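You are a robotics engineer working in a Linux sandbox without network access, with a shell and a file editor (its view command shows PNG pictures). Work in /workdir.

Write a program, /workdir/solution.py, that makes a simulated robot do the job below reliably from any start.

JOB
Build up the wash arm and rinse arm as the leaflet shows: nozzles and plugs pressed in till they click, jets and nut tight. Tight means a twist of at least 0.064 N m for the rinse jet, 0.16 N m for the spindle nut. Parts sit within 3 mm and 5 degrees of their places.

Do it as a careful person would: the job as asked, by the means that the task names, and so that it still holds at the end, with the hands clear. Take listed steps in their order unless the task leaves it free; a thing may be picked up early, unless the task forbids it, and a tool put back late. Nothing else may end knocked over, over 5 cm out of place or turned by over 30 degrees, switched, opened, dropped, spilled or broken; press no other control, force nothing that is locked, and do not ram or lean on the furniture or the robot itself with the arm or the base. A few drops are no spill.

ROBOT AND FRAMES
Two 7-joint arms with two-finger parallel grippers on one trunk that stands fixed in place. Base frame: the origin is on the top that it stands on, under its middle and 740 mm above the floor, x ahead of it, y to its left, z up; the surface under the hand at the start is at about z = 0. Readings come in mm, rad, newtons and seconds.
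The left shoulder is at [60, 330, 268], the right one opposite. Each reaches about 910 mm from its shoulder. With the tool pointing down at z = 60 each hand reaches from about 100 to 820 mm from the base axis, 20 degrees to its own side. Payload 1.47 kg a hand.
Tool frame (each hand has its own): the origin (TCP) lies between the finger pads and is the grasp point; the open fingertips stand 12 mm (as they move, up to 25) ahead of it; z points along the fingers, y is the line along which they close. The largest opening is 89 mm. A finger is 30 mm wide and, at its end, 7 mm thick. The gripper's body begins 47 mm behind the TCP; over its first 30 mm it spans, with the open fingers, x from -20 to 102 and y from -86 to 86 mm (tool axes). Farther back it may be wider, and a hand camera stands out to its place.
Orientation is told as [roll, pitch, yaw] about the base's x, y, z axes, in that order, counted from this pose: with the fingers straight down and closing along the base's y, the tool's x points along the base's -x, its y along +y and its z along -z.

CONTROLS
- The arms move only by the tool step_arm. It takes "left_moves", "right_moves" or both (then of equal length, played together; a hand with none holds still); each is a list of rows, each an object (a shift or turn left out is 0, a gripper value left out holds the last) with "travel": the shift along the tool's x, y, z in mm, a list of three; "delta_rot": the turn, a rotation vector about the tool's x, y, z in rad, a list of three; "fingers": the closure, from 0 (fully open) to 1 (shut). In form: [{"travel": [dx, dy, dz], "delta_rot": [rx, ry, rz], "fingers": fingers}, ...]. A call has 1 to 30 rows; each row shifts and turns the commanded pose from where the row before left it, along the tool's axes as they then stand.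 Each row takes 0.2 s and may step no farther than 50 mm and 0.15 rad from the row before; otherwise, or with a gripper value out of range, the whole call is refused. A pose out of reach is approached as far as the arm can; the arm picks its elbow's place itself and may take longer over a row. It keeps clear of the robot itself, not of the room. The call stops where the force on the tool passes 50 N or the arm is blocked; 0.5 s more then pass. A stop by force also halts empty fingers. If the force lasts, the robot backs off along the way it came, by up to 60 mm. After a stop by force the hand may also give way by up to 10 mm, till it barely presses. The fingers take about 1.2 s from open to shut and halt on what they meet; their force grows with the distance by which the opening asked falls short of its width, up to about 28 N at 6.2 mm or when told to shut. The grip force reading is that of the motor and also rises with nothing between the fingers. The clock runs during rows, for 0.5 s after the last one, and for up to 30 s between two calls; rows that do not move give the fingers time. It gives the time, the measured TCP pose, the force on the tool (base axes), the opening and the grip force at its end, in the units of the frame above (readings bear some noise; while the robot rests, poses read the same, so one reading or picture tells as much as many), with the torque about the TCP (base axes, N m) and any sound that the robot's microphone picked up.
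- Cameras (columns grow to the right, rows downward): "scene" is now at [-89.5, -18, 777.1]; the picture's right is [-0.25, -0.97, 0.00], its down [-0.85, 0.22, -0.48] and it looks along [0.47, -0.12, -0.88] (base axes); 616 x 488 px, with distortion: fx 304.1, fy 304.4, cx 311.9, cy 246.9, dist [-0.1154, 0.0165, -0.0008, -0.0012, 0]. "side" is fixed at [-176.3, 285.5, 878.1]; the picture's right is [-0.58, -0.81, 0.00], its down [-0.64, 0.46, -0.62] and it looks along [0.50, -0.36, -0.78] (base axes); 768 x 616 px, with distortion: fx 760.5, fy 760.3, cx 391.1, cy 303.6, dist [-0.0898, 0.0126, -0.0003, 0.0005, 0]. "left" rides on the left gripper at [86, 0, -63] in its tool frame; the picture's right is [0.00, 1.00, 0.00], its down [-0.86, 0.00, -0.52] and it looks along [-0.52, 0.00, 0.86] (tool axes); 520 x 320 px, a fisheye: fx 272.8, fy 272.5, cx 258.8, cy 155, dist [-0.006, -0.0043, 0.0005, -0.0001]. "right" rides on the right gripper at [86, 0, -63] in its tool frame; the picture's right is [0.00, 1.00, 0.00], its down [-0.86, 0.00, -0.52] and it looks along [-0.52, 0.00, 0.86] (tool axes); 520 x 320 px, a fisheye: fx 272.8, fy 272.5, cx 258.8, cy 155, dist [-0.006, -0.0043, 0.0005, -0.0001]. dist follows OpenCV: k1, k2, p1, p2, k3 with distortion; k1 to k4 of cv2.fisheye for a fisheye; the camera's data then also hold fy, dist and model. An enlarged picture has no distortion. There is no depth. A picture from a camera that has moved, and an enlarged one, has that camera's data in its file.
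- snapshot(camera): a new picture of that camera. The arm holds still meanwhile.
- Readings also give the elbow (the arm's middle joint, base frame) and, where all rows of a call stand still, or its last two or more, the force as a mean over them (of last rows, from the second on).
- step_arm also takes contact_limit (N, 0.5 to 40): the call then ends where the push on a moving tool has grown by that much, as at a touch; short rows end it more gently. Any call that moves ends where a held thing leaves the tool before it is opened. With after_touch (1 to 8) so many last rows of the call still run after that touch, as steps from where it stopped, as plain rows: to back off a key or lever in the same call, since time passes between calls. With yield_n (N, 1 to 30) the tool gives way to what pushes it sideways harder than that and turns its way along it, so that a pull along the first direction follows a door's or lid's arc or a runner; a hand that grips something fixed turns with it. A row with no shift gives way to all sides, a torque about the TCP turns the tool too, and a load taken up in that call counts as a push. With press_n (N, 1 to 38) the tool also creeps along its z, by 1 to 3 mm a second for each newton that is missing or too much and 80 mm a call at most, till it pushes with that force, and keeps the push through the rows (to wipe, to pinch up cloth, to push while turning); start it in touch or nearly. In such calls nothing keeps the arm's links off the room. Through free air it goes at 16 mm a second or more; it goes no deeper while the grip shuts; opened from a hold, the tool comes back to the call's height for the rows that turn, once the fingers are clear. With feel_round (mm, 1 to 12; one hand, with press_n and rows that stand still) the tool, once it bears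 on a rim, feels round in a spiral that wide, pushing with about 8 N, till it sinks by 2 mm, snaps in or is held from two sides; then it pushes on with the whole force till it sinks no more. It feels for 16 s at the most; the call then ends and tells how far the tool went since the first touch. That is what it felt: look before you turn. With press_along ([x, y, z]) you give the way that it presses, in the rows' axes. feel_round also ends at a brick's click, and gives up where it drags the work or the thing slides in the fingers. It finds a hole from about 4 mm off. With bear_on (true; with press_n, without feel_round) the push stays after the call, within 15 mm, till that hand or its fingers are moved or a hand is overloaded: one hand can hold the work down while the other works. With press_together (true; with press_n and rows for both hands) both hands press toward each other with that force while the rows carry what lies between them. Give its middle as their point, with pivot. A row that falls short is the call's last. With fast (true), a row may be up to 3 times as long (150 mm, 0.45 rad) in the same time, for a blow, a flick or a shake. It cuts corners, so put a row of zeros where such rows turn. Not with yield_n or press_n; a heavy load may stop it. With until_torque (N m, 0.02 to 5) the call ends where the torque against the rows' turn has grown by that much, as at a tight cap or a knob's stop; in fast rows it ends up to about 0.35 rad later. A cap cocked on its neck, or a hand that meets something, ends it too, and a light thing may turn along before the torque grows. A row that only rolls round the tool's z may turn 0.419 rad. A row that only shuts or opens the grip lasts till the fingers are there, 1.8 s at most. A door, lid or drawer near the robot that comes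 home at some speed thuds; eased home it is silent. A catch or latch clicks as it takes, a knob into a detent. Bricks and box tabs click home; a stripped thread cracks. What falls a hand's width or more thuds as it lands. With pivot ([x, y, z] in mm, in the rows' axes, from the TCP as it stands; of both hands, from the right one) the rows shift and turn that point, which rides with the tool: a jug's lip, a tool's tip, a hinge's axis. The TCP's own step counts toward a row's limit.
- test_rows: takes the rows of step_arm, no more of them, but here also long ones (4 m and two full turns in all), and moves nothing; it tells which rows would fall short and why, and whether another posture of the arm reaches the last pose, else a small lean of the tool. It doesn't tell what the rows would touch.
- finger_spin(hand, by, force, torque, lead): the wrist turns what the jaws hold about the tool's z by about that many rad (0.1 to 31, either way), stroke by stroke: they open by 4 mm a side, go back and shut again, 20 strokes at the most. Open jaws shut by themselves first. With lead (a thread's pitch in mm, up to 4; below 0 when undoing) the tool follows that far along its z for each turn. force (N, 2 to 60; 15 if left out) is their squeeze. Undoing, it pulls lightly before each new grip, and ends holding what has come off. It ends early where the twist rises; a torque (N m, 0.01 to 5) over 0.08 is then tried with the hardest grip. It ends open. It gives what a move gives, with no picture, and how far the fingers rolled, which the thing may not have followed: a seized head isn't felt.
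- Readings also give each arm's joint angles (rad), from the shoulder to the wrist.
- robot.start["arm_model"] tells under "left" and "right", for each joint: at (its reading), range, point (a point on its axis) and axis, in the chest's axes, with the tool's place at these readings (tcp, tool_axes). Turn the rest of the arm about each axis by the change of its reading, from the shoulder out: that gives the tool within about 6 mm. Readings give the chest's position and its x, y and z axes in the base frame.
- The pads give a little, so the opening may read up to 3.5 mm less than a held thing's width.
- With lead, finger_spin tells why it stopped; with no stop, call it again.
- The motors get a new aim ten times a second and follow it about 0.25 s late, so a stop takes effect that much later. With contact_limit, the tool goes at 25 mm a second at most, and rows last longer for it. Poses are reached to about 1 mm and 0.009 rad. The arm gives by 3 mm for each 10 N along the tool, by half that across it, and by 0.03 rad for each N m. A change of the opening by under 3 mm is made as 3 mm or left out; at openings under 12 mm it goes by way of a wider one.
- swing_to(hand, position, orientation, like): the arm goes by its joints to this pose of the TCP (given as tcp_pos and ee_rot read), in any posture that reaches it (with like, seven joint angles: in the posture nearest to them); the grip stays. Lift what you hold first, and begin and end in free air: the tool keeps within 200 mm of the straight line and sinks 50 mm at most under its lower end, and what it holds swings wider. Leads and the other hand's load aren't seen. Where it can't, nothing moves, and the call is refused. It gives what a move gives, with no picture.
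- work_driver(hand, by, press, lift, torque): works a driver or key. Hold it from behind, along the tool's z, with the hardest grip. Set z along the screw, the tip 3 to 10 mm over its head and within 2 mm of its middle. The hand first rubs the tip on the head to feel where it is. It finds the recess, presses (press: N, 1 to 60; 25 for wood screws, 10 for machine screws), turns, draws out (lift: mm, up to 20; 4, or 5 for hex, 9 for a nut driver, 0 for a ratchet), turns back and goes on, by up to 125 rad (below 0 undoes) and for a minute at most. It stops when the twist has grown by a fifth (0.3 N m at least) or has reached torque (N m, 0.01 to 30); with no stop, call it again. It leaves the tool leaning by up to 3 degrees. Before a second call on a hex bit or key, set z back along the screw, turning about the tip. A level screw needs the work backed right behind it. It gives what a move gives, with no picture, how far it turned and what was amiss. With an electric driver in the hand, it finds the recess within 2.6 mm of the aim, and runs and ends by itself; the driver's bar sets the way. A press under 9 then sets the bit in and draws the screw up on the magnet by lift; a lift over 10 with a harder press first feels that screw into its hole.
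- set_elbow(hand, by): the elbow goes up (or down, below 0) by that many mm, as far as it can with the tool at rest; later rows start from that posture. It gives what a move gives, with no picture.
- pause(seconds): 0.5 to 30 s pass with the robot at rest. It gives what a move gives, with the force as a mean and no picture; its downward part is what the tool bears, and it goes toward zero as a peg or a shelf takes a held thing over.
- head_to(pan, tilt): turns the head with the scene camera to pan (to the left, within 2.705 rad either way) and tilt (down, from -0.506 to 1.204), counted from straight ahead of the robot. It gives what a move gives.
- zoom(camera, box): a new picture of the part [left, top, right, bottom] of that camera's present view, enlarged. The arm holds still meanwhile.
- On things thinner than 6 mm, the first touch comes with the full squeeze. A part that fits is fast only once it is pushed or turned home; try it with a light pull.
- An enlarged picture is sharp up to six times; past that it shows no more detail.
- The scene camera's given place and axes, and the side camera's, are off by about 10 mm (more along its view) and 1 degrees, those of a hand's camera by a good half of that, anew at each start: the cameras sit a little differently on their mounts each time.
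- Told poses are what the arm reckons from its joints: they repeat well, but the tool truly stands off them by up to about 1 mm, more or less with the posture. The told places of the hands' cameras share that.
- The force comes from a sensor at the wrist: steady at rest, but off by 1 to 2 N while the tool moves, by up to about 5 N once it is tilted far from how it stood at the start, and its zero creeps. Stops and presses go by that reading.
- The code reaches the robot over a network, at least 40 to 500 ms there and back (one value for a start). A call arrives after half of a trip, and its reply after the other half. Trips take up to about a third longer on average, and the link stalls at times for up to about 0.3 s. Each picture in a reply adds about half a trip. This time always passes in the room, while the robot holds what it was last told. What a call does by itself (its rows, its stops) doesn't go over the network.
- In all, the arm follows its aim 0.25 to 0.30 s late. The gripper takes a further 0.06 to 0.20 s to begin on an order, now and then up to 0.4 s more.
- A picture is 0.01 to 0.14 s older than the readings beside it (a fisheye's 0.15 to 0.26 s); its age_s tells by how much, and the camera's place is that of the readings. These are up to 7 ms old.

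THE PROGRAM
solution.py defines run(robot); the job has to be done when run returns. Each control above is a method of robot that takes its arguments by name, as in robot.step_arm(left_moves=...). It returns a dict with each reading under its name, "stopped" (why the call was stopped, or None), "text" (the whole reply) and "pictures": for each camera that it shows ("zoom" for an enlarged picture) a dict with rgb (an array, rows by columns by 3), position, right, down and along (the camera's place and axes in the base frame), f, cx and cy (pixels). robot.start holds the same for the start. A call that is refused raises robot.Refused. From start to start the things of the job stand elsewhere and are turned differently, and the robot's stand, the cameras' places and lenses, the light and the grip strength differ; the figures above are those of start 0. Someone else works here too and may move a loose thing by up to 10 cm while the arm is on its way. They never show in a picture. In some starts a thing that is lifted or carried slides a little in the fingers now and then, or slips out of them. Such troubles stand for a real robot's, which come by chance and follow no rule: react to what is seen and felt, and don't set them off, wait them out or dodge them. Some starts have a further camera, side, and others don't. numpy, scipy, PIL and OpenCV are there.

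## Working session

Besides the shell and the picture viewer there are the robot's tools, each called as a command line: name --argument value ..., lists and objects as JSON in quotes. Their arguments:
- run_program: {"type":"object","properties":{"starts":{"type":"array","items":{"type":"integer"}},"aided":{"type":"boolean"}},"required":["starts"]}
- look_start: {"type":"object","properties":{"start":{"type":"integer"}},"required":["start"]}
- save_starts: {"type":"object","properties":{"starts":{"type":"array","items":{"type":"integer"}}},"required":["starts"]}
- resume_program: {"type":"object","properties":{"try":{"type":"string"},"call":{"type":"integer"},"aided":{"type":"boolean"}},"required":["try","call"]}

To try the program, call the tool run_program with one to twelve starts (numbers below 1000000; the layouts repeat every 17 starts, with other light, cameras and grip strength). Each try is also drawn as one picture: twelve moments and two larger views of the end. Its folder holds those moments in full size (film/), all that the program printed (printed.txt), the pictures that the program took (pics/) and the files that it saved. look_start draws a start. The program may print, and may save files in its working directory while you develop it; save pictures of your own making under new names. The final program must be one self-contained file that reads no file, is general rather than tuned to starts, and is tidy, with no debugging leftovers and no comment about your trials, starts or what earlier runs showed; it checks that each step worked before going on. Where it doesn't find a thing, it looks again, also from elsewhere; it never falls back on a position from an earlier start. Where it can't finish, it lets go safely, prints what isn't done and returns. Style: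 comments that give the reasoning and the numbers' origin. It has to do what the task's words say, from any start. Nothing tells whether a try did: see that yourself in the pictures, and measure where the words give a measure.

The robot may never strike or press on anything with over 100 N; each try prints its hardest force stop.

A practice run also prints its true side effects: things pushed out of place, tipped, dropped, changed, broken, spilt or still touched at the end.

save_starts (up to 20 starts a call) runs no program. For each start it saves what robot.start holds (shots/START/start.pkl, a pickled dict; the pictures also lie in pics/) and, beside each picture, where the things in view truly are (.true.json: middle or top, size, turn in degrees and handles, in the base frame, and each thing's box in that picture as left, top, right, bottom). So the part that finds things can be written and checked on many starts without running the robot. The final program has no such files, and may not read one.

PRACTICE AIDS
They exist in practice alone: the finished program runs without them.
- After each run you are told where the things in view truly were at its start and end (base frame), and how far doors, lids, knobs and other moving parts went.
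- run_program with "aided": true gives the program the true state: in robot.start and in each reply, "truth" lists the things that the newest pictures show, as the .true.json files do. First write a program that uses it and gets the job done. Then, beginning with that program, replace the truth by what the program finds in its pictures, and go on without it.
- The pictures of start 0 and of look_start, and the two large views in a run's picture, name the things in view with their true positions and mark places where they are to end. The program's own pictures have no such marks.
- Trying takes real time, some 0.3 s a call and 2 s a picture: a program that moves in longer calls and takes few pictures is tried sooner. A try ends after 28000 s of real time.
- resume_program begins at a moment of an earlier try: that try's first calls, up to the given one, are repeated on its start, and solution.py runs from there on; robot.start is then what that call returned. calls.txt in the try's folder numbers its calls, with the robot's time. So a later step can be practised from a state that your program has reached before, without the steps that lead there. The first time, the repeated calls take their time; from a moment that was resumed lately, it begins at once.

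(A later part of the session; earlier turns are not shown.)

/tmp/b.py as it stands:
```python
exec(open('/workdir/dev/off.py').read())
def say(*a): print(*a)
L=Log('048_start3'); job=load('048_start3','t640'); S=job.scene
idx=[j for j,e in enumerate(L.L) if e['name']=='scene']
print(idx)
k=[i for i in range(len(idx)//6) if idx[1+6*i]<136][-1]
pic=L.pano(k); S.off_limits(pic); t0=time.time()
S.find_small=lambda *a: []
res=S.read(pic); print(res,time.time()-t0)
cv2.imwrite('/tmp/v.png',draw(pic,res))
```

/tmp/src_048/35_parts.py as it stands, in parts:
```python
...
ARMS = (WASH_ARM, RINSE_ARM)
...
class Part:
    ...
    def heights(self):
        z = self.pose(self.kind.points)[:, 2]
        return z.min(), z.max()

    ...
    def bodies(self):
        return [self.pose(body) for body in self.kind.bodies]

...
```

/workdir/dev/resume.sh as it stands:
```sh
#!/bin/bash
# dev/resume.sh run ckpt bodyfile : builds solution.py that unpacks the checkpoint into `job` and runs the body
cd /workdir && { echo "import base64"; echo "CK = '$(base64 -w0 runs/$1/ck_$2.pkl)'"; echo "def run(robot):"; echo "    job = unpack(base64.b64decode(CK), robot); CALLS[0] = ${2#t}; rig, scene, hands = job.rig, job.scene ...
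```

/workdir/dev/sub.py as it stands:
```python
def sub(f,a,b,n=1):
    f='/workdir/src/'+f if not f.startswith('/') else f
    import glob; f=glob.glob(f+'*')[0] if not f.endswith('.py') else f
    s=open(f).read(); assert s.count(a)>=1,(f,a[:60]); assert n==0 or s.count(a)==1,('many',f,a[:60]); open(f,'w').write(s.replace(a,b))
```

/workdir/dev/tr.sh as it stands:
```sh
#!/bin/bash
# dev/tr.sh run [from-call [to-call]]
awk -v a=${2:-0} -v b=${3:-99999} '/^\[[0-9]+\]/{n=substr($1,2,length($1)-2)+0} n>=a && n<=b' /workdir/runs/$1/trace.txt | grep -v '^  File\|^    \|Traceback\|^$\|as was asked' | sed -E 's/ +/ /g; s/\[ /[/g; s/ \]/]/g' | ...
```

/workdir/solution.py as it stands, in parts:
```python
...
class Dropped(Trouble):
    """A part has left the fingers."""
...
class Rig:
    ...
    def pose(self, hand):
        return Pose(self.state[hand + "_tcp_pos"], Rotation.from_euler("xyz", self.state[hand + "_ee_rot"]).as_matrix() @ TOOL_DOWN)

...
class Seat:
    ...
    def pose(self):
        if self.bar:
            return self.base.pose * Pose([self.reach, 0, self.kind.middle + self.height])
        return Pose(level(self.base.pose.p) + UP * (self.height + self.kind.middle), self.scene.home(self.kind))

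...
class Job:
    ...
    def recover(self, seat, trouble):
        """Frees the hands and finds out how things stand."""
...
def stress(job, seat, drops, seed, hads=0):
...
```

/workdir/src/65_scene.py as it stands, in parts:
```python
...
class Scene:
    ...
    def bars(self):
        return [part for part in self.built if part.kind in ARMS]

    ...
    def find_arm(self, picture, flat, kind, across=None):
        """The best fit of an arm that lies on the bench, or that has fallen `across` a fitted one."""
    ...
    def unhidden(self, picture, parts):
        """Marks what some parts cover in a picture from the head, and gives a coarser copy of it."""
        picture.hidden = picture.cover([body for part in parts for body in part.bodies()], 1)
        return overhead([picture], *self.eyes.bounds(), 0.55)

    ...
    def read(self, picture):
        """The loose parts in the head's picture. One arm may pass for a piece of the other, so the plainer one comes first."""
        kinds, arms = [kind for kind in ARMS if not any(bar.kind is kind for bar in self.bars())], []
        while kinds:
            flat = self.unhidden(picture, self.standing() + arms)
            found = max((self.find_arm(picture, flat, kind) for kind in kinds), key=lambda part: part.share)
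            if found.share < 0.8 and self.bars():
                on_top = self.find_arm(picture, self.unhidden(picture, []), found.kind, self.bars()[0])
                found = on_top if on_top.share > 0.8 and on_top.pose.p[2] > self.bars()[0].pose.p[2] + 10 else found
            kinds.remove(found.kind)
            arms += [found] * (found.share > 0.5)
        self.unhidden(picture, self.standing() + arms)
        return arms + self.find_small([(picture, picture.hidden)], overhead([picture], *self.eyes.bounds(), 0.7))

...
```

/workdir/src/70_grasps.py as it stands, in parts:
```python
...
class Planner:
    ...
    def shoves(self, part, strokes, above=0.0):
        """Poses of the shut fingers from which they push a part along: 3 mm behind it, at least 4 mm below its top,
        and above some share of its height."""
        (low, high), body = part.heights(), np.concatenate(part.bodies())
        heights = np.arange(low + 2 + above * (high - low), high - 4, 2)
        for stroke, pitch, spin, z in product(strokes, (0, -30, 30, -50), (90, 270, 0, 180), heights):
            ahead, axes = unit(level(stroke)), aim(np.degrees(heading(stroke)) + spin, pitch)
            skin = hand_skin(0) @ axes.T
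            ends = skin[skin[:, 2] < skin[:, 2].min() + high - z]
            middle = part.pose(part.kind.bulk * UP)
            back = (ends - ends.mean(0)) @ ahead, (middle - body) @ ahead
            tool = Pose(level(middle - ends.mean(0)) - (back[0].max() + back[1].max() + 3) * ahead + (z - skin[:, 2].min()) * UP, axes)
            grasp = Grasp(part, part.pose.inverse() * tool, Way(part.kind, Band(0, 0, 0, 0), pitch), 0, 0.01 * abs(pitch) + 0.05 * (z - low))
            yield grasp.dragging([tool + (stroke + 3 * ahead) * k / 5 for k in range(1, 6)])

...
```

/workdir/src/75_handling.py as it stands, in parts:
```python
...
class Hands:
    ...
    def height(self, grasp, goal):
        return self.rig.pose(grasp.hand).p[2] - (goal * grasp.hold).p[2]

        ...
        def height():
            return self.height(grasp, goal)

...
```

```bash
cd /workdir && python3 - <<'E'
exec(open('/workdir/dev/sub.py').read())
sub('65','''        kinds, arms = [kind for kind in ARMS if not any(bar.kind is kind for bar in self.bars())], []
''','''        kinds, arms, plain = [kind for kind in ARMS if not any(bar.kind is kind for bar in self.bars())], [], copy(picture)
''')
sub('65','''self.find_arm(picture, self.unhidden(picture, []), found.kind, self.bars()[0])
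''','''self.find_arm(plain, self.unhidden(plain, []), found.kind, self.bars()[0])
                print('  on top?', on_top)  #DEV
''')
E
OMP_NUM_THREADS=1 python3 /tmp/b.py
```

```text
[0, 13, 14, 15, 16, 17, 18, 19, 20, 21, 22, 23, 24, 55, 56, 57, 58, 59, 60, 68, 69, 70, 71, 72, 73, 104, 105, 106, 107, 108, 109, 117, 118, 119, 120, 121, 122, 130, 131, 132, 133, 134, 135, 142, 143, 144, 145, 146, 147, 155, 156, 157, 158, 159, 160]
  on top? rinse[372.1  49.4  78.2] t9 a-178 s1.09?
[rinse[ 356.4 -336.4   34.7] t103 a91 s0.51?] 17.61653447151184
```

```bash
cd /workdir && python3 - <<'E'
exec(open('/workdir/dev/sub.py').read())
sub('65','''                found = on_top if on_top.share > 0.8 and on_top.pose.p[2] > self.bars()[0].pose.p[2] + 10 else found
''','''                found = on_top if on_top.share > 0.8 else found
''')
E
cat > /tmp/body.py <<'E'
seat = job.seats[13]
job.recover(seat, Dropped('x'))
stress(job, seat, 0, 1)
E
dev/resume.sh 048_start3 t640 /tmp/body.py && python3 -c "import ast;ast.parse(open('/workdir/solution.py').read())"; cat dev/build.sh; ls dev; grep -n "def stress" -A40 dev/*.py | head -70
```

```text
#!/bin/bash
# usage: dev/build.sh runfile   (src + tracing + runfile; #DEV prints go to trace.txt)
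cd /workdir && cat src/*.py | sed -E '/#DEV/s/\bprint\(/say(/' > solution.py && cat dev/trace.py dev/ck.py dev/drops.py "$1" >> solution.py && python3 -c "import ast;ast.parse(open('solution.py').read())"
arms.py
base0.py
build.sh
cal0.py
calls.py
cam.py
ck.py
cover.py
dims.py
drops.py
ev.py
final.sh
kin.py
mock.py
mos.py
mount0.pkl
off.py
pics.py
r_armdrop.py
r_full.py
r_short.py
r_simple.py
r_toss.py
r_washdrop.py
rect.py
resume.sh
show.py
snaps.py
sub.py
surv.py
t.sh
toss.py
tr.sh
trace.py
v0.py
wall.py
where.py
xp.py
xq.py
dev/drops.py:5:def stress(job, seat, drops, seed, hads=0):
dev/drops.py-6-    rig, rng, left, carry, drag = job.rig, np.random.default_rng(seed), [drops], Hands.carry, Hands.slide
dev/drops.py-7-    def dropping(self, grasp, goal, aside=0.0):
dev/drops.py-8-        if left[0] and grasp.part.kind is seat.kind and norm(level(goal.p - seat.pose().p)) < 10:
dev/drops.py-9-            left[0] -= 1; hand = grasp.hand
dev/drops.py-10-            hover, now, f = rig.space(hand).above(goal * grasp.hold) + aside, rig.pose(hand), min(1, rng.uniform(0.25, 1.2))
dev/drops.py-11-            mid = Pose(now.p + f * (hover.p - now.p) + rng.normal(size=3) * [12, 12, 0] * (f < 1), turn(f * turn_of(hover.R @ now.R.T)) @ now.R)
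dev/drops.py-12-            mid.p[2] = hover.p[2] + 4
dev/drops.py-13-            try: rig.go(hand, mid, step=25)
dev/drops.py-14-            except NoWay: rig.go(hand, hover, step=25)
dev/drops.py-15-            at = self.held(grasp).pose
dev/drops.py-16-            with suppress(Trouble): rig.fingers(hand, grasp.width + 6); rig.rest(hand, 5); rig.fingers(hand, 0)
dev/drops.py-17-            say('DROP', round(f, 2), at.p - level(job.scene.manifold.pose.p), round(np.degrees(heading(at.x))), '->', truth_of(job, seat.kind) if seat.kind.count == 1 else '')
dev/drops.py-18-            raise Dropped('let go for the test')
dev/drops.py-19-        return carry(self, grasp, goal, aside)
dev/drops.py-20-    def dragging(self, grasp, poses):
dev/drops.py-21-        drag(self, grasp, poses); say('DRAGGED', truth_of(job, grasp.part.kind) if grasp.part.kind.count == 1 else '')
dev/drops.py-22-    Hands.carry, Hands.slide = dropping, dragging
dev/drops.py-23-    ok, fails, had = False, 0, [0]
dev/drops.py-24-    def mount(seat):
dev/drops.py-25-        try: job.mount(seat)
dev/drops.py-26-        except Trouble as e:
dev/drops.py-27-            had[0] += 'is to be had' in str(e)
dev/drops.py-28-            if had[0] > hads: ckpt(job, f't{CALLS[0]}'); raise KeyError('nothing to be had')
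dev/drops.py-29-            raise
dev/drops.py-30-    while not ok and fails < 2:
dev/drops.py-31-        before = left[0]; ok = job.persist(mount, seat, attempts=3); fails = fails + 1 if left[0] == before else 0
dev/drops.py-32-    Hands.carry, Hands.slide = carry, drag
dev/drops.py-33-    say('STRESS', seat, 'ok' if ok else 'FAILED', 'drops', drops - left[0]); print('STRESS', seat, ok, drops - left[0])
dev/drops.py-34-    return ok
```

resume_program --try "runs/048_start3" --call 640 --aided true

```text
start 3: the program ran to its end; ended at 1166 s after 85 calls; force stops 0; side effects: wa rinse was dropped, not set down; wa wash was dropped, not set down; picture: runs/049_start3/film.png
truly, at the start (base frame, mm): arm manifold middle [370.0, 0.0, 77.0], turned -90.0 degrees; seal ring middle [315.0, 125.0, 12.0], turned 90.0 degrees; thrust washer middle [405.0, 125.0, 12.0], turned 90.0 degrees; wash arm middle [505.0, 92.0, 29.0], turned 88.0 degrees; bearing bush middle [139.0, -90.0, 16.0], turned 26.0 degrees; spacer sleeve middle [389.0, -100.0, 16.0], turned -75.0 degrees; rinse arm middle [183.0, 115.0, 15.0], turned -112.0 degrees; top washer middle [379.0, -391.0, 4.0], turned 56.0 degrees; wash nozzle middle [310.0, 300.0, 23.0], turned 90.0 degrees; wash nozzle middle [422.0, 355.0, 11.0], turned -55.0 degrees; wash nozzle middle [365.0, 197.0, 23.0], turned -2.0 degrees; wash nozzle middle [347.0, 336.0, 19.0], turned 19.0 degrees; wash nozzle middle [280.0, 396.0, 11.0], turned -170.0 degrees; wash nozzle middle [294.0, 349.0, 12.0], turned 51.0 degrees; end plug middle [359.0, 387.0, 13.0], turned -82.0 degrees; end plug middle [420.0, 248.0, 23.0], turned 90.0 degrees
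truly, at the end (base frame, mm): arm manifold middle [370.0, 0.0, 77.0], turned -90.0 degrees; seal ring middle [370.0, -1.0, 43.0], turned 131.0 degrees; thrust washer middle [369.0, 0.0, 52.0], turned 92.0 degrees; wash arm middle [370.0, -1.0, 69.0], turned 81.0 degrees; bearing bush middle [370.0, 0.0, 76.0], turned -57.0 degrees; spacer sleeve middle [370.0, 0.0, 99.0], turned -38.0 degrees; rinse arm middle [370.0, 0.0, 116.0], turned -180.0 degrees; top washer middle [379.0, -391.0, 4.0], turned 56.0 degrees; wash nozzle middle [309.0, 300.0, 23.0], turned 90.0 degrees; wash nozzle middle [422.0, 355.0, 11.0], turned -55.0 degrees; wash nozzle middle [276.0, 102.0, 19.0], turned 30.0 degrees; wash nozzle middle [351.0, 337.0, 19.0], turned 19.0 degrees; wash nozzle middle [280.0, 396.0, 11.0], turned -170.0 degrees; wash nozzle middle [292.0, 348.0, 11.0], turned 67.0 degrees; end plug middle [359.0, 387.0, 13.0], turned -82.0 degrees; end plug middle [420.0, 248.0, 23.0], turned 90.0 degrees
STRESS rinse arm True 0
```

```bash
cd /workdir && W=200 dev/tr.sh 049_start3 | grep -v "lower\|centre" | head -40; cat > /tmp/body.py <<'E'
seat = job.seats[2]
job.recover(seat, Dropped('x'))
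stress(job, seat, 0, 1)
E
dev/resume.sh 048_start9 t421 /tmp/body.py && echo built
```

```text
[651] refit manifold[368.8 -0.3 0.] t0 a0 s0.81? by [-0.3 0.33 0.] [-0. -0. 0.13] 0.62 pic -1
[651] swing wash[368.6 -0.1 69.] t0 a81 s2.69 0.08513114032577102 0.8400199186376891
[651] on top? rinse[374.3 49.7 75.1] t8 a-178 s1.05?
[651] survey manifold[368.6 -0.1 0.] t0 a0 s0.81? [rinse[374.3 49.7 75.1] t8 a-178 s1.05?, top[378.5 -391.7 4.] t0 a-0 s0.94?, jet[262.9 -378.3 11.] t180 a-180 s0.90?, jet[409.2 -405.5 11.] t180 a-180
[657] refit manifold[368.6 -0.1 0.] t0 a0 s0.81 by [0.21 0.27 -0.] [-0.07 0.07 -0.42] 0.73 pic 6
[663] on seat? [3.11 2.49 3.1] rinse[371.9 2.5 119.1] t10 a-0 s0.24? True pic 8
[670] measured rinse[374.3 49.7 75.1] t8 a-178 s1.05? -> rinse[367.1 47.5 86.9] t1 a-178 s1.37 roll 0.0 pic 10
[670] take left rinse[367.1 47.5 86.9] t1 a-178 s1.37 lean 1.0 (0, 0, 21.9) spot [0. 0. 18.5] 33.9 1.47
[674] refit rinse[367.1 47.5 86.9] t1 a-178 s1.37 by [0.38 0.75 -0.01] [-0.07 0.05 0.09] 0.52 pic 12
[676] touched False False 0.03 [0.36 0.56 0.03]
[678] grip 20.9 21.9 27.5 [-0.56 0.12 -0.56]
[680] put down at [514.79 404.56 9.]
[684] in hand [-0.98 -0.08 -0.49] [-0.01 -4.28 -0.03] 0.71 w 20.9 pic 13
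[684] slid? [-2.02 -0.07 -0.61] [-0.01 -5.4 -0.02] 0.77
[693] refit rinse[514.8 404.6 9.] t0 a-30 s1.37 by [-0.28 0.55 -0.01] [-0.02 -0.12 -0.24] 0.68 pic 14
[693] take left rinse[514.5 405.1 9.] t0 a-30 s1.37 lean 0.0 (0, 0, 42) spot [0. 0. 16.42] 54 0.79
[697] refit rinse[514.5 405.1 9.] t0 a-30 s1.37 by [0.48 -0.3 -0.01] [-0. -0.03 0.02] 0.73 pic 15
[701] touched False False -0.1 [0.05 -0.31 -0.4]
[703] grip 41.9 42 27.8 [-0.61 0.35 -0.53]
[709] in hand [-0.6 -0.16 0.88] [-0.02 -0.43 -0.04] 0.82 w 41.9 pic 16
[709] refit manifold[368.7 -0. 0.] t0 a0 s0.81 by [0.32 -0.41 0.] [-0. -0. 0.13] 0.74 pic 16
[725] refit rinse[368.8 -0.3 116.] t0 a0 s1.37 by [-0.34 -0.6 -1.69] [0.51 0.6 -0.05] 0.67 pic 17
[725] STRESS rinse arm ok drops 0
built
```

resume_program --try "runs/048_start9" --call 421 --aided true

```text
start 9: the program ran to its end; ended at 1281 s after 246 calls; force stops 0; side effects: none; picture: runs/050_start9/film.png
truly, at the start (base frame, mm): arm manifold middle [370.0, 0.0, 77.0], turned -90.0 degrees; seal ring middle [315.0, 125.0, 12.0], turned 90.0 degrees; thrust washer middle [405.0, 125.0, 12.0], turned 90.0 degrees; wash arm middle [495.0, 100.0, 29.0], turned -90.0 degrees; bearing bush middle [337.0, -129.0, 24.0], turned 45.0 degrees; spacer sleeve middle [437.0, -122.0, 16.0], turned -107.0 degrees; rinse arm middle [186.0, -75.0, 18.0], turned -120.0 degrees; top washer middle [316.0, -345.0, 10.0], turned 43.0 degrees; wash nozzle middle [272.0, 307.0, 19.0], turned -131.0 degrees; wash nozzle middle [433.0, 355.0, 11.0], turned -47.0 degrees; wash nozzle middle [258.0, 260.0, 18.0], turned 25.0 degrees; wash nozzle middle [249.0, 216.0, 19.0], turned 39.0 degrees; wash nozzle middle [233.0, 299.0, 19.0], turned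 -93.0 degrees; wash nozzle middle [307.0, 354.0, 10.0], turned 38.0 degrees; end plug middle [384.0, 379.0, 13.0], turned 60.0 degrees; end plug middle [144.0, 195.0, 13.0], turned -104.0 degrees
truly, at the end (base frame, mm): arm manifold middle [370.0, 0.0, 77.0], turned -90.0 degrees; seal ring middle [371.0, 0.0, 43.0], turned 104.0 degrees; thrust washer middle [371.0, 0.0, 52.0], turned 72.0 degrees; wash arm middle [370.0, 0.0, 69.0], turned 90.0 degrees; bearing bush middle [247.0, -109.0, 22.0], turned 18.0 degrees; spacer sleeve middle [456.0, -165.0, 16.0], turned -85.0 degrees; rinse arm middle [158.0, -70.0, 13.0], turned -109.0 degrees; top washer middle [316.0, -346.0, 10.0], turned 43.0 degrees; wash nozzle middle [272.0, 307.0, 19.0], turned -131.0 degrees; wash nozzle middle [436.0, 357.0, 11.0], turned 41.0 degrees; wash nozzle middle [258.0, 260.0, 19.0], turned 25.0 degrees; wash nozzle middle [249.0, 216.0, 19.0], turned 39.0 degrees; wash nozzle middle [233.0, 299.0, 19.0], turned -93.0 degrees; wash nozzle middle [307.0, 354.0, 10.0], turned 38.0 degrees; end plug middle [384.0, 379.0, 13.0], turned 60.0 degrees; end plug middle [144.0, 195.0, 13.0], turned -104.0 degrees
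wash arm: the fingers met something beside the wash arm
wash arm: the fingers met something beside the wash arm
STRESS wash arm True 0
```

```bash
cd /workdir && W=200 dev/tr.sh 050_start9 | grep -v "lower\|centre\|survey\|refit manifold\|on seat" | head -90
```

```text
[451] measured wash[307.6 23.2 53.8] t101 a168 s1.29? -> wash[310.9 22.1 49.7] t90 a169 s1.76 roll -90.0 pic 10
[451] blocker of wash[310.9 22.1 49.7] t90 a169 s1.76 : None
[451] blocker of wash[310.9 22.1 49.7] t90 a169 s1.76 : None
[451] take left wash[310.9 22.1 49.7] t90 a169 s1.76 lean 0.0 (0, 0, 0) spot [-31. -0. 39.23] 0 3.15
[455] refit wash[310.9 22.1 49.7] t90 a169 s1.76 by [-0.75 0.41 -0.01] [-0.01 -0.19 0.84] 0.35 pic 12
[457] TROUBLE wash arm Trouble('the fingers met something beside the wash arm') None 
[487] measured wash[307.7 23.4 53.7] t101 a168 s1.30? -> wash[311.5 21.7 52.5] t105 a167 s1.02 roll -105.0 pic 23
[487] blocker of wash[311.5 21.7 52.5] t105 a167 s1.02 : None
[487] blocker of wash[311.5 21.7 52.5] t105 a167 s1.02 : None
[487] take left wash[311.5 21.7 52.5] t105 a167 s1.02 lean 0.0 (0, 0, 0) spot [-37.99 0. 40.28] 0 3.11
[491] refit wash[311.5 21.7 52.5] t105 a167 s1.02 by [-2.2 0.71 -0.] [0.1 0.55 0.07] 0.43 pic 25
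[494] touched False False 0.55 [-0.29 -0.18 0.55]
[495] grip 0.0 0 22.6 [0.56 0.27 -0.23]
[496] dragged None [-2.42 1.25 -1.4] to [315.6 21.7 91.3] 0.0 [-4.91 1.79 1.01]
[498] DRAGGED [([333.0, 18.0, 54.0], -104.0, 51, [10.0, 98.0])]
[513] measured wash[331.6 18.2 54.7] t50 a163 s1.41? -> wash[332.9 17.9 54.3] t50 a163 s2.45 roll -50.0 pic 32
[513] blocker of wash[332.9 17.9 54.3] t50 a163 s2.45 : None
[513] take left wash[332.9 17.9 54.3] t50 a163 s2.45 lean 4.0 (0, 0, np.float64(44.6)) spot [0. -0. 14.56] 56.6 1.12
[517] refit wash[332.9 17.9 54.3] t50 a163 s2.45 by [0.73 -0.3 -0.01] [-0.35 -0. 0.13] 0.87 pic 34
[523] touched False False 0.15 [-0.08 0.09 0.24]
[525] grip 20.3 44.6 27.7 [-10.01 3.62 8.81]
[527] dragged None [3.71 -1.69 -2.16] to [391.6 228. 85.3] 19.9 [0.11 -0.14 -3.6]
[528] rests [391.6 227.8 67.2] [-0.49 0.46 -2.3]
[531] DRAGGED [([378.0, 180.0, 51.0], -104.0, 101, [5.0, 96.0])]
[545] measured wash[377.6 180.5 50.5] t102 a167 s1.31? -> wash[378.1 179.8 50.5] t90 a165 s1.67 roll -90.0 pic 41
[545] blocker of wash[378.1 179.8 50.5] t90 a165 s1.67 : None
[545] take left wash[378.1 179.8 50.5] t90 a165 s1.67 lean 0.0 (0, 0, 0) spot [-0. -28. 36.53] 0 2.51
[549] refit wash[378.1 179.8 50.5] t90 a165 s1.67 by [-0.54 -0.04 0.] [0. 0.02 0.19] 0.34 pic 43
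[551] TROUBLE wash arm Trouble('the fingers met something beside the wash arm') None 
[581] measured wash[379.2 181.1 48.2] t102 a167 s1.30? -> wash[379.5 179.9 51.6] t106 a167 s0.99 roll -106.0 pic 54
[581] blocker of wash[379.5 179.9 51.6] t106 a167 s0.99 : None
[581] take left wash[379.5 179.9 51.6] t106 a167 s0.99 lean 0.0 (0, 0, 0) spot [0. -35.27 37.5] 0 2.73
[585] refit wash[379.5 179.9 51.6] t106 a167 s0.99 by [0.18 -0.01 -0.] [-0.03 0.04 0.02] 0.79 pic 56
[587] touched False False -0.37 [-0.12 -0.07 -0.37]
[588] grip 0.0 0 22.3 [0.53 0.26 -0.31]
[589] dragged None [-0.43 0.43 0.86] to [390.1 177.8 90.] 0.0 [-0.67 0.77 0.31]
[591] DRAGGED [([413.0, 171.0, 49.0], -115.0, 82, [-3.0, 101.0])]
[606] measured wash[409.7 166.4 50.8] t161 a65 s0.53? -> wash[416. 176.6 49.8] t90 a154 s0.87 roll -90.0 pic 63
[606] blocker of wash[416. 176.6 49.8] t90 a154 s0.87 : None
[606] take left wash[416. 176.6 49.8] t90 a154 s0.87 lean 0.0 (0, 0, 0) spot [-0. -28. 40.75] 0 3.25
[610] refit wash[416. 176.6 49.8] t90 a154 s0.87 by [2.12 0.14 0.] [0.03 0.05 0.05] 0.65 pic 65
[614] touched False False -1.2 [-0.1 -0.34 0.4]
[615] grip 0.0 0 23.2 [0.43 0.51 -0.47]
[616] dragged None [0.37 0.11 -0.35] to [436.6 168.2 90.2] 0.0 [0.08 0.24 -0.09]
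[618] DRAGGED [([442.0, 149.0, 38.0], -132.0, 7, [6.0, 70.0])]
[633] measured wash[444.6 149.4 33.9] t7 a49 s1.66? -> wash[441.5 148.9 36.9] t5 a48 s3.12 roll 0.0 pic 72
[633] take left wash[441.5 148.9 36.9] t5 a48 s3.12 lean 45.0 (-40, 0, 58) spot [-7.5 0. 12.98] 70 1.87
[637] refit wash[441.5 148.9 36.9] t5 a48 s3.12 by [0.02 -0.34 0.] [-0.11 -0.14 -0.03] 0.87 pic 74
[639] touched False False 0.18 [0.01 0.1 0.18]
[641] grip 59.1 58 27.2 [-0.42 -0.16 0.84]
[650] in hand [-1.38 -0.04 1.05] [-0.12 -0.39 0.18] 0.91 w 58.1 pic 75
[667] refit wash[370.1 0.1 69.] t0 a90 s3.12 by [0.1 -0.66 -0.75] [-0.65 -1.02 -0.23] 0.74 pic 76
[667] STRESS wash arm ok drops 0
```

```bash
cd /workdir && python3 - <<'E'
exec(open('/workdir/dev/sub.py').read())
sub('70','''        """Poses of the shut fingers from which they push a part along: 3 mm behind it, at least 4 mm below its top,
        and above some share of its height."""
        (low, high), body = part.heights(), np.concatenate(part.bodies())
''','''        """Poses of the shut fingers from which they push a part along: just behind it, at least 4 mm below its top,
        and above some share of its height. An arm is given more room, as its roll isn't well known."""
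        (low, high), body, behind = part.heights(), np.concatenate(part.bodies()), 8 if part.kind in ARMS else 3
''')
sub('70','''(back[0].max() + back[1].max() + 3) * ahead''','''(back[0].max() + back[1].max() + behind) * ahead''')
sub('70','''(stroke + 3 * ahead) * k / 5''','''(stroke + behind * ahead) * k / 5''')
E
cat dev/calls.py; ls runs/038_start70 | head; grep -n -i "forearm\|near the robot\|outside" runs/038_start*/calls.txt | cut -c1-420; cat src/40_motion.py
```

```text
# compact view of calls.txt: dev/calls.py run from to
import sys,itertools
L=[l.split() for l in open(f'/workdir/runs/{sys.argv[1]}/calls.txt') if l[0].isdigit()]
if len(sys.argv)==2:
    out=[]
    for k,g in itertools.groupby(L,key=lambda l:l[3]):
        g=list(g)
        if k=='zoom' and len(g)>=6: out.append(f'{g[0][0]}@{float(g[0][1]):.0f}')
    print(sys.argv[1],'surveys',' '.join(out))
else:
    print(' '.join(f"{l[0]}:{l[3].replace('step_arm','s').replace('swing_to','SW').replace('zoom','Z')}@{l[1]}" for l in L if int(sys.argv[2])<=int(l[0])<=int(sys.argv[3])))
calls.txt
film
film.png
pics
printed.txt
solution.py


# ---------------------------------------------------------------- planning moves

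NO_BALLS = np.zeros((0, 4))
FIRST_MOVING, FIRST_ELBOW, FIRST_WRIST, FIRST_TOOL = 4, 11, 20, len(ARM_BALLS)     # places in the list of an arm's balls
JOINT_WEIGHT = np.array([1.0, 1.2, 0.8, 1.0, 0.6, 0.6, 0.3])
EASY_POSTURE = np.array([0.3, -0.1, 0.0, 2.0, 0.0, 1.3, 0.0])       # elbow up, hand down in front
# The hand high up ahead of its own shoulder. The first of these hides least from the head, the last needs least room.
PARKING = np.array([[q, -0.25, 0.05 - q, 1.75, 0.0, 1.55, 0.0] for q in (0.55, 0.3, 0.1, -0.1, -0.3)])


class Space:
    """The room that one arm has while the other stands still.

    The whole arm keeps clear of the `room` and the `work`, and stays above all loose parts. Near the parts (`close`)
    the hand itself is left out of that, as its true shape is checked against them."""

    def __init__(self, hand, tool_balls, room, work, other_balls, leeway=0.0):
        self.hand, self.tool_balls, self.room, self.work, self.leeway = hand, tool_balls, room, work, leeway
        self.other, self.other_radii = other_balls

    def margins(self, centres, radii):
        """How far each ball is from the nearest thing, less the margin that it is given."""
        least = centres[..., 2] - CLUTTER_TOP - 6
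        for solid in self.room + self.work:
            least = np.minimum(least, solid.distance(centres) - 14)
        return least - radii

    def clearance(self, q, close=False):
        centres, radii = arm_balls(self.hand, q, self.tool_balls)
        moving = slice(FIRST_MOVING, FIRST_TOOL if close else None)
        c, r = centres[..., moving, :], radii[moving]
        least = np.minimum(self.margins(c, r).min(-1), self.between(c, r, self.other, self.other_radii) - 15)
        for solid in self.room:     # the arm picks its elbow's place itself, so elbow and forearm get more room
            least = np.minimum(least, (solid.distance(centres[..., FIRST_ELBOW:FIRST_WRIST + 4, :])
                                       - radii[FIRST_ELBOW:FIRST_WRIST + 4]).min(-1) - 25)
        if close:       # the hand may come near the other hand, but not near the other arm
            least = np.minimum(least, self.between(centres[..., FIRST_TOOL:, :], radii[FIRST_TOOL:],
                                                   self.other[:FIRST_TOOL], self.other_radii[:FIRST_TOOL]) - 12)
        own = self.between(centres[..., FIRST_WRIST:, :], radii[FIRST_WRIST:], centres[..., :FIRST_ELBOW, :], radii[:FIRST_ELBOW])
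        folded = self.between(centres[..., FIRST_TOOL:, :], radii[FIRST_TOOL:],
                              centres[..., FIRST_ELBOW:FIRST_WRIST + 1, :], radii[FIRST_ELBOW:FIRST_WRIST + 1])
        # The robot's own guard holds the tool up to 22 mm off the column under its shoulder, and 17 mm off the other one.
        near, far = (self.between(centres[..., FIRST_TOOL:, :], radii[FIRST_TOOL:], c[..., :FIRST_MOVING + 1, :], r[:FIRST_MOVING + 1])
                     for c, r in ((centres, radii), (self.other, self.other_radii)))
        return np.minimum.reduce([least, own - 10, folded - 10, np.minimum(near - 24, far - 20) + self.leeway])

    @staticmethod
    def between(a, a_radii, b, b_radii):
        squares = (a * a).sum(-1)[..., :, None] + (b * b).sum(-1)[..., None, :] - 2 * a @ np.swapaxes(b, -1, -2)
        return (np.sqrt(np.maximum(squares, 0)) - a_radii[:, None] - b_radii).min((-1, -2))

    def above(self, pose):
        """The pose, raised till the tool is in free air. Beside a wall it has to draw away from that as well."""
        rises, away = np.arange(40, 230, 10)[:, None] * UP, level(nearest(self.room, pose.p).outward(pose.p))
        for shifts in (rises + aside * away for aside in (0, 20, 40)):
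            free = self.margins(pose(self.tool_balls[:, :3]) + shifts[:, None], self.tool_balls[:, 3]).min(-1) > 4
            if free.any():
                return pose + shifts[free.argmax()]
        return pose + rises[-1]

    def costs(self, q, near):
        """How poor postures are: far from `near`, awkward, cramped, near a joint's end or near a singularity."""
        room = self.clearance(q, close=True)
        agility = np.linalg.svd(jacobian(self.hand, q), compute_uv=False)[..., -1]
        return (0.3 * norm((q - near) * JOINT_WEIGHT) + 0.6 * norm(((q - EASY_POSTURE) * JOINT_WEIGHT)[..., :6])
                + np.where(room > -3, np.maximum(25 - room, 0) / 15, np.inf)
                + 4 * np.maximum(0.45 - joint_room(q), 0) + 25 * np.maximum(0.09 - agility, 0))

    def line(self, q, poses, close=True):
        """The posture after straight moves through the poses, or None where the arm can't make them."""
        floor = min(-5.0 if close else 0.0, float(self.clearance(q, close)) - 0.5)
        for pose in poses:
            path = follow(self.hand, q, pose)
            if path is None or self.clearance(path, close).min() < floor:
                return None
            q = path[-1]
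        return q

    def entry(self, poses, near):
        """A posture in free air at poses[0] from which straight moves lead through the rest, and its cost."""
        q = postures(self.hand, poses[-1])
        q = q[(np.abs(q[:, 0]) < 2.6) & (np.abs(q[:, 2]) < 2.4) & (q[:, 3] > 0.55)]
        costs, tried = self.costs(q, near) if len(q) else [], []
        for i in np.argsort(costs):
            if costs[i] == np.inf or len(tried) == 5:
                break
            if all(np.abs(q[i] - other).max() > 0.2 for other in tried):
                start = self.line(q[i], poses[-2::-1])
                if start is not None and self.clearance(start) > 2.5 and self.line(start, poses[1:]) is not None:
                    return start, costs[i]
                tried.append(q[i])
        return None, np.inf

    def free(self, a, b, floor):
        steps = 2 + int(np.abs((b - a) * JOINT_WEIGHT).sum() / 0.035)
        return self.clearance(np.linspace(a, b, steps)).min() >= floor

    def path(self, start, goal, rng):
        """Postures to swing through, each leg straight in the joints (two trees grown at random till they meet)."""
        floor = min(0.0, float(self.clearance(start)) - 2)
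        if self.free(start, goal, floor):
            return [goal]
        trees = [([start], [-1]), ([goal], [-1])]
        for count in range(1500):
            grown, met = trees[count % 2], trees[1 - count % 2]
            spread = 0.25 + min(count, 300) / 300
            wish = np.clip(start + rng.random() * (goal - start) + rng.normal(size=7) * spread, JOINT_LOW + 0.15, JOINT_HIGH - 0.15)
            i = int(norm((np.array(grown[0]) - wish) * JOINT_WEIGHT).argmin())
            step = wish - grown[0][i]
            new = grown[0][i] + step * min(1, rng.uniform(0.15, 0.8) / norm(step * JOINT_WEIGHT))
            if self.clearance(new) < max(floor, -3) or not self.free(grown[0][i], new, floor):
                continue
            grown[0].append(new)
            grown[1].append(i)
            j = int(norm((np.array(met[0]) - new) * JOINT_WEIGHT).argmin())
            if self.free(new, met[0][j], floor):
                legs = self.branch(grown, len(grown[0]) - 1)[::-1] + self.branch(met, j)
                return self.shortened(legs[::-1] if count % 2 else legs, floor)
        return None

    def detour(self, start, legs):
        """The length of the tool's track through some postures, with what it runs high up counted twice."""
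        q = np.concatenate([np.linspace(a, b, 12) for a, b in zip([start, *legs], legs)])
        track = chain(self.hand, q)[1][:, 7]
        return norm(np.diff(track, axis=0)) @ (1 + ramp(track[1:, 2], 200, 350))

    @staticmethod
    def branch(tree, i):
        nodes = []
        while i >= 0:
            nodes.append(tree[0][i])
            i = tree[1][i]
        return nodes

    def shortened(self, legs, floor):
        kept, i = [], 0
        while i < len(legs) - 1:
            i = next(j for j in range(len(legs) - 1, i, -1) if j == i + 1 or self.free(legs[i], legs[j], floor))
            kept.append(legs[i])
        return kept


# ---------------------------------------------------------------- the robot

STILL = {"travel": [0, 0, 0]}
ROLL_STEP = 0.25    # rad a row


def rows_between(start, goal, step):
    """The rows of a straight move, each of at most `step` mm, and turning in proportion."""
    twist = turn_of(start.R.T @ goal.R)
    count = 1 + int(max(norm(goal.p - start.p), 320 * norm(twist)) / step)
    return [{"travel": (turn(twist * k / count).T @ start.local(goal.p) / count).tolist(), "delta_rot": (twist / count).tolist()}
            for k in range(count)]


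class Rig:
    """The robot's controls in the base frame, with every move checked against the room first."""

    def __init__(self, robot):
        self.robot, self.state = robot, robot.start
        self.room, self.work = list(MAST), []               # what the arms keep clear of: the fixed and the built
        self.load = {hand: NO_BALLS for hand in HANDS}      # balls round what a hand carries, in its tool frame
        self.axes = {hand: self.pose(hand).R for hand in HANDS}     # as commanded; the measured ones lag by up to 0.01 rad
        self.leeway = 0.0       # how much nearer to the columns a hand may try to go; at worst the guard holds it back
        self.rng = np.random.default_rng(0)
        self.heard = ""

    def call(self, control, **arguments):
        """A stop at a force or twist that was asked for is an outcome; any other stop is trouble."""
        try:
            reply = getattr(self.robot, control)(**arguments)
        except self.robot.Refused as refusal:
            raise NoWay(f"{control} was refused: {refusal}") from refusal
        if "left_tcp_pos" in reply:
            self.state = reply
        for hand in HANDS:
            for row in arguments.get(hand + "_moves", ()):
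                self.axes[hand] = self.axes[hand] @ turn(row.get("delta_rot", [0, 0, 0]))
            if reply.get("stopped") or arguments.get("hand") == hand:
                self.axes[hand] = self.pose(hand).R
        self.heard += "".join(line for line in reply["text"].splitlines() if line.startswith("heard"))
        stopped = reply.get("stopped") or ""
        if "left the tool" in stopped:
            raise Dropped(stopped)
        if stopped and "as was asked" not in stopped and not {"torque", "lead", "until_torque", "feel_round"} & set(arguments):
            raise Trouble(stopped)
        return reply

    def pose(self, hand):
        return Pose(self.state[hand + "_tcp_pos"], Rotation.from_euler("xyz", self.state[hand + "_ee_rot"]).as_matrix() @ TOOL_DOWN)

    def joints(self, hand):
        return np.array(self.state[hand + "_joint angles"], float)

    def opening(self, hand):
        return self.state[hand + "_gripper_width"]

    def force(self, hand):
        return np.array(self.state.get(hand + "_mean force", self.state[hand + "_contact_force"]), float)

    def tool_balls(self, hand):
        return np.concatenate([hand_balls(self.opening(hand)), self.load[hand]])

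    def space(self, hand, tool_balls=None, alone=False):
        """With `alone`, the other arm is taken to be parked."""
        other = OTHER[hand]
        balls = arm_balls(other, self.parking(other) if alone else self.joints(other), self.tool_balls(other))
        return Space(hand, self.tool_balls(hand) if tool_balls is None else tool_balls, self.room, self.work, balls, self.leeway)

    def play(self, hand, rows, **options):
        """Gives whether the rows ended at a touch."""
        return any(self.call("step_arm", **{hand + "_moves": rows[first:first + 30]}, **options)["stopped"]
                   for first in range(0, len(rows), 30))

    def rows(self, hand, poses, step):
        """The rows of straight moves through some poses."""
        lag = Pose([0, 0, 0], self.pose(hand).R.T @ self.axes[hand])
        way = [pose * lag for pose in (self.pose(hand), *poses)]
        return [row for a, b in zip(way, way[1:]) for row in rows_between(a, b, step)]

    def move(self, hand, poses, step, **options):
        if self.space(hand).line(self.joints(hand), poses) is None:
            raise NoWay(f"the {hand} arm has no room for a straight move")
        return self.play(hand, self.rows(hand, poses, step), **options)

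    def shift(self, hand, by, step=45.0, **options):
        return self.play(hand, self.rows(hand, [self.pose(hand) + by], step), **options)

    def nudge(self, changes):
        """For each hand, changes the force on the tool by a first vector and shifts it by a second. A pushed arm also
        gives sideways and tilts, which jams a peg, so that is made up for. A rest follows, so that the forces read true."""
        moves = {}
        for hand, (force, shift) in changes.items():
            J, axes = jacobian(hand, self.joints(hand)), self.axes[hand]
            give = J / JOINT_SPRINGS @ J[:3].T @ force
            travel = axes.T @ (shift - 1000 * give[:3]) - TOOL_GIVE @ axes.T @ force
            moves[hand + "_moves"] = [{"travel": (travel / 2).tolist(), "delta_rot": (-axes.T @ give[3:] / 2).tolist()}] * 2 + [STILL] * 2
        self.call("step_arm", **moves)

    def roll_room(self, hand, angle):
        """The rows that roll the tool clockwise by an angle, or by as much of it as the arm has room for."""
        space, q, tool, rows = self.space(hand), self.joints(hand), self.pose(hand), []
        while len(rows) * ROLL_STEP < angle:
            q = space.line(q, [tool * Pose([0, 0, 0], about_z((len(rows) + 1) * ROLL_STEP))])
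            if q is None:
                break
            rows.append({"delta_rot": [0, 0, ROLL_STEP]})
        return rows

    def settle(self, hand, goal):
        """Along each of the base's axes the tool sticks, and then slips by a millimetre or 0.009 rad. The readings
        show where that leaves it, so it is nudged along those axes where another such step brings it nearer."""
        for _ in range(4):
            now = self.pose(hand)
            shift, twist = goal.p - now.p, turn_of(goal.R @ now.R.T)
            shift, twist = shift * (np.abs(shift) > [0.6, 0.6, 0.8]), twist * (np.abs(twist) > 0.008)
            if not shift.any() and not twist.any():
                break
            self.play(hand, self.rows(hand, [Pose(now.p + shift, turn(twist) @ now.R)], 12) + [STILL])

    def feel(self, hand, way, length, wary=(), step=4.0, limit=3.0):
        """Goes along a direction till the tool touches something, and gives whether it did. Within 3 mm of the
        distances `wary` it creeps by 1 mm a row, as a stop takes effect a quarter of a second late."""
        steps = []
        while sum(steps) < length - 0.01:
            gone = sum(steps)
            steps.append(min(max(min([at - 3 - gone for at in wary if gone < at + 3] + [step]), 1), length - gone))
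        way = self.axes[hand].T @ way
        return self.play(hand, [{"travel": (way * step).tolist()} for step in steps], contact_limit=limit)

    def rest(self, hand, rows=2, **options):
        return self.play(hand, [STILL] * rows, **options)

    def fingers(self, hand, opening):
        if abs(opening - self.opening(hand)) > 1:
            self.play(hand, [{"fingers": float(np.clip(1 - opening / FULL_OPENING, 0, 1))}])

    def swing(self, hand, goal):
        """Goes through free air to a posture. A part is carried along the shortest and lowest of several paths."""
        for _ in range(3):
            space, start = self.space(hand), self.joints(hand)
            paths = list(takewhile(bool, (space.path(start, goal, self.rng) for _ in range(8 if len(self.load[hand]) else 1))))
            if not paths:
                break
            try:
                for leg in min(paths, key=lambda legs: space.detour(start, legs)):
                    self.swing_leg(hand, leg)
                return
            except NoWay:
                continue
        raise NoWay(f"the {hand} arm finds no path")

    def swing_leg(self, hand, goal, longest=0.7):
        """swing_to takes a short leg straight in the joints, as it was checked; on a long one it may pick a way of
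        its own or refuse. So legs are cut up, and more finely where one is refused."""
        start = self.joints(hand)
        count = int(np.ceil(np.abs((goal - start) * [1, 1, 1, 1, 1, 1, 0.5]).max() / longest - 0.01))
        for q in np.linspace(start, goal, count + 1)[1:]:
            pose = tool_pose(hand, q)
            try:
                self.call("swing_to", hand=hand, position=pose.p.tolist(), like=q.tolist(),
                          orientation=Rotation.from_matrix(pose.R @ TOOL_DOWN).as_euler("xyz").tolist())
            except NoWay:
                if longest < 0.2:
                    raise
                return self.swing_leg(hand, goal, longest / 2)

    def go(self, hand, *poses, step=45.0):
        """Goes through free air to the first pose, in a posture from which straight moves lead through the others.
        It goes straight, or up, across and down, where that is safe and leaves the arm about as well placed as a swing would."""
        space, now = self.space(hand), self.joints(hand)
        start, cost = space.entry(poses, now)
        ends = [self.pose(hand), poses[0]]
        top = max(pose.p[2] for pose in ends)
        for way in [ends[1:]] + [[*(pose + UP * (z - pose.p[2]) for pose in ends), ends[1]] for z in (top, top + 90)]:
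            first = space.line(now, way, close=False)
            last = None if first is None else space.line(first, poses[1:])
            if last is not None and space.costs(last, now) < cost + 0.6:
                self.play(hand, self.rows(hand, way, step))
                return
        if start is None:
            raise NoWay(f"the {hand} arm has no posture for this")
        self.swing(hand, start)

    def rise(self, hand):
        """Goes up into free air, or as far toward it as the arm can."""
        space, now = self.space(hand), self.pose(hand)
        if space.margins(now(space.tool_balls[:, :3]), space.tool_balls[:, 3]).min() < 0:
            way = space.above(now).p - now.p
            for share in np.arange(1, 0, -8 / norm(way)):
                if space.line(self.joints(hand), [now + share * way]) is not None:
                    self.shift(hand, share * way, 25)
                    return

    def parking(self, hand):
        """The posture that an arm has once it is parked."""
        now = self.joints(hand)
        postures = PARKING + np.eye(7)[6] * np.clip(now[6], -2.5, 2.5)
        space = Space(hand, self.tool_balls(hand), self.room, self.work, (SHOULDER[OTHER[hand]][None], np.zeros(1)))
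        best = postures[np.minimum(space.clearance(postures), 1).argmax()]
        return now if np.abs(now - best).max() < 0.1 else best

    def park(self, hand):
        """Takes an arm out of the other's way and out of the head's view."""
        if (self.parking(hand) != self.joints(hand)).any():
            self.swing(hand, self.parking(hand))
```

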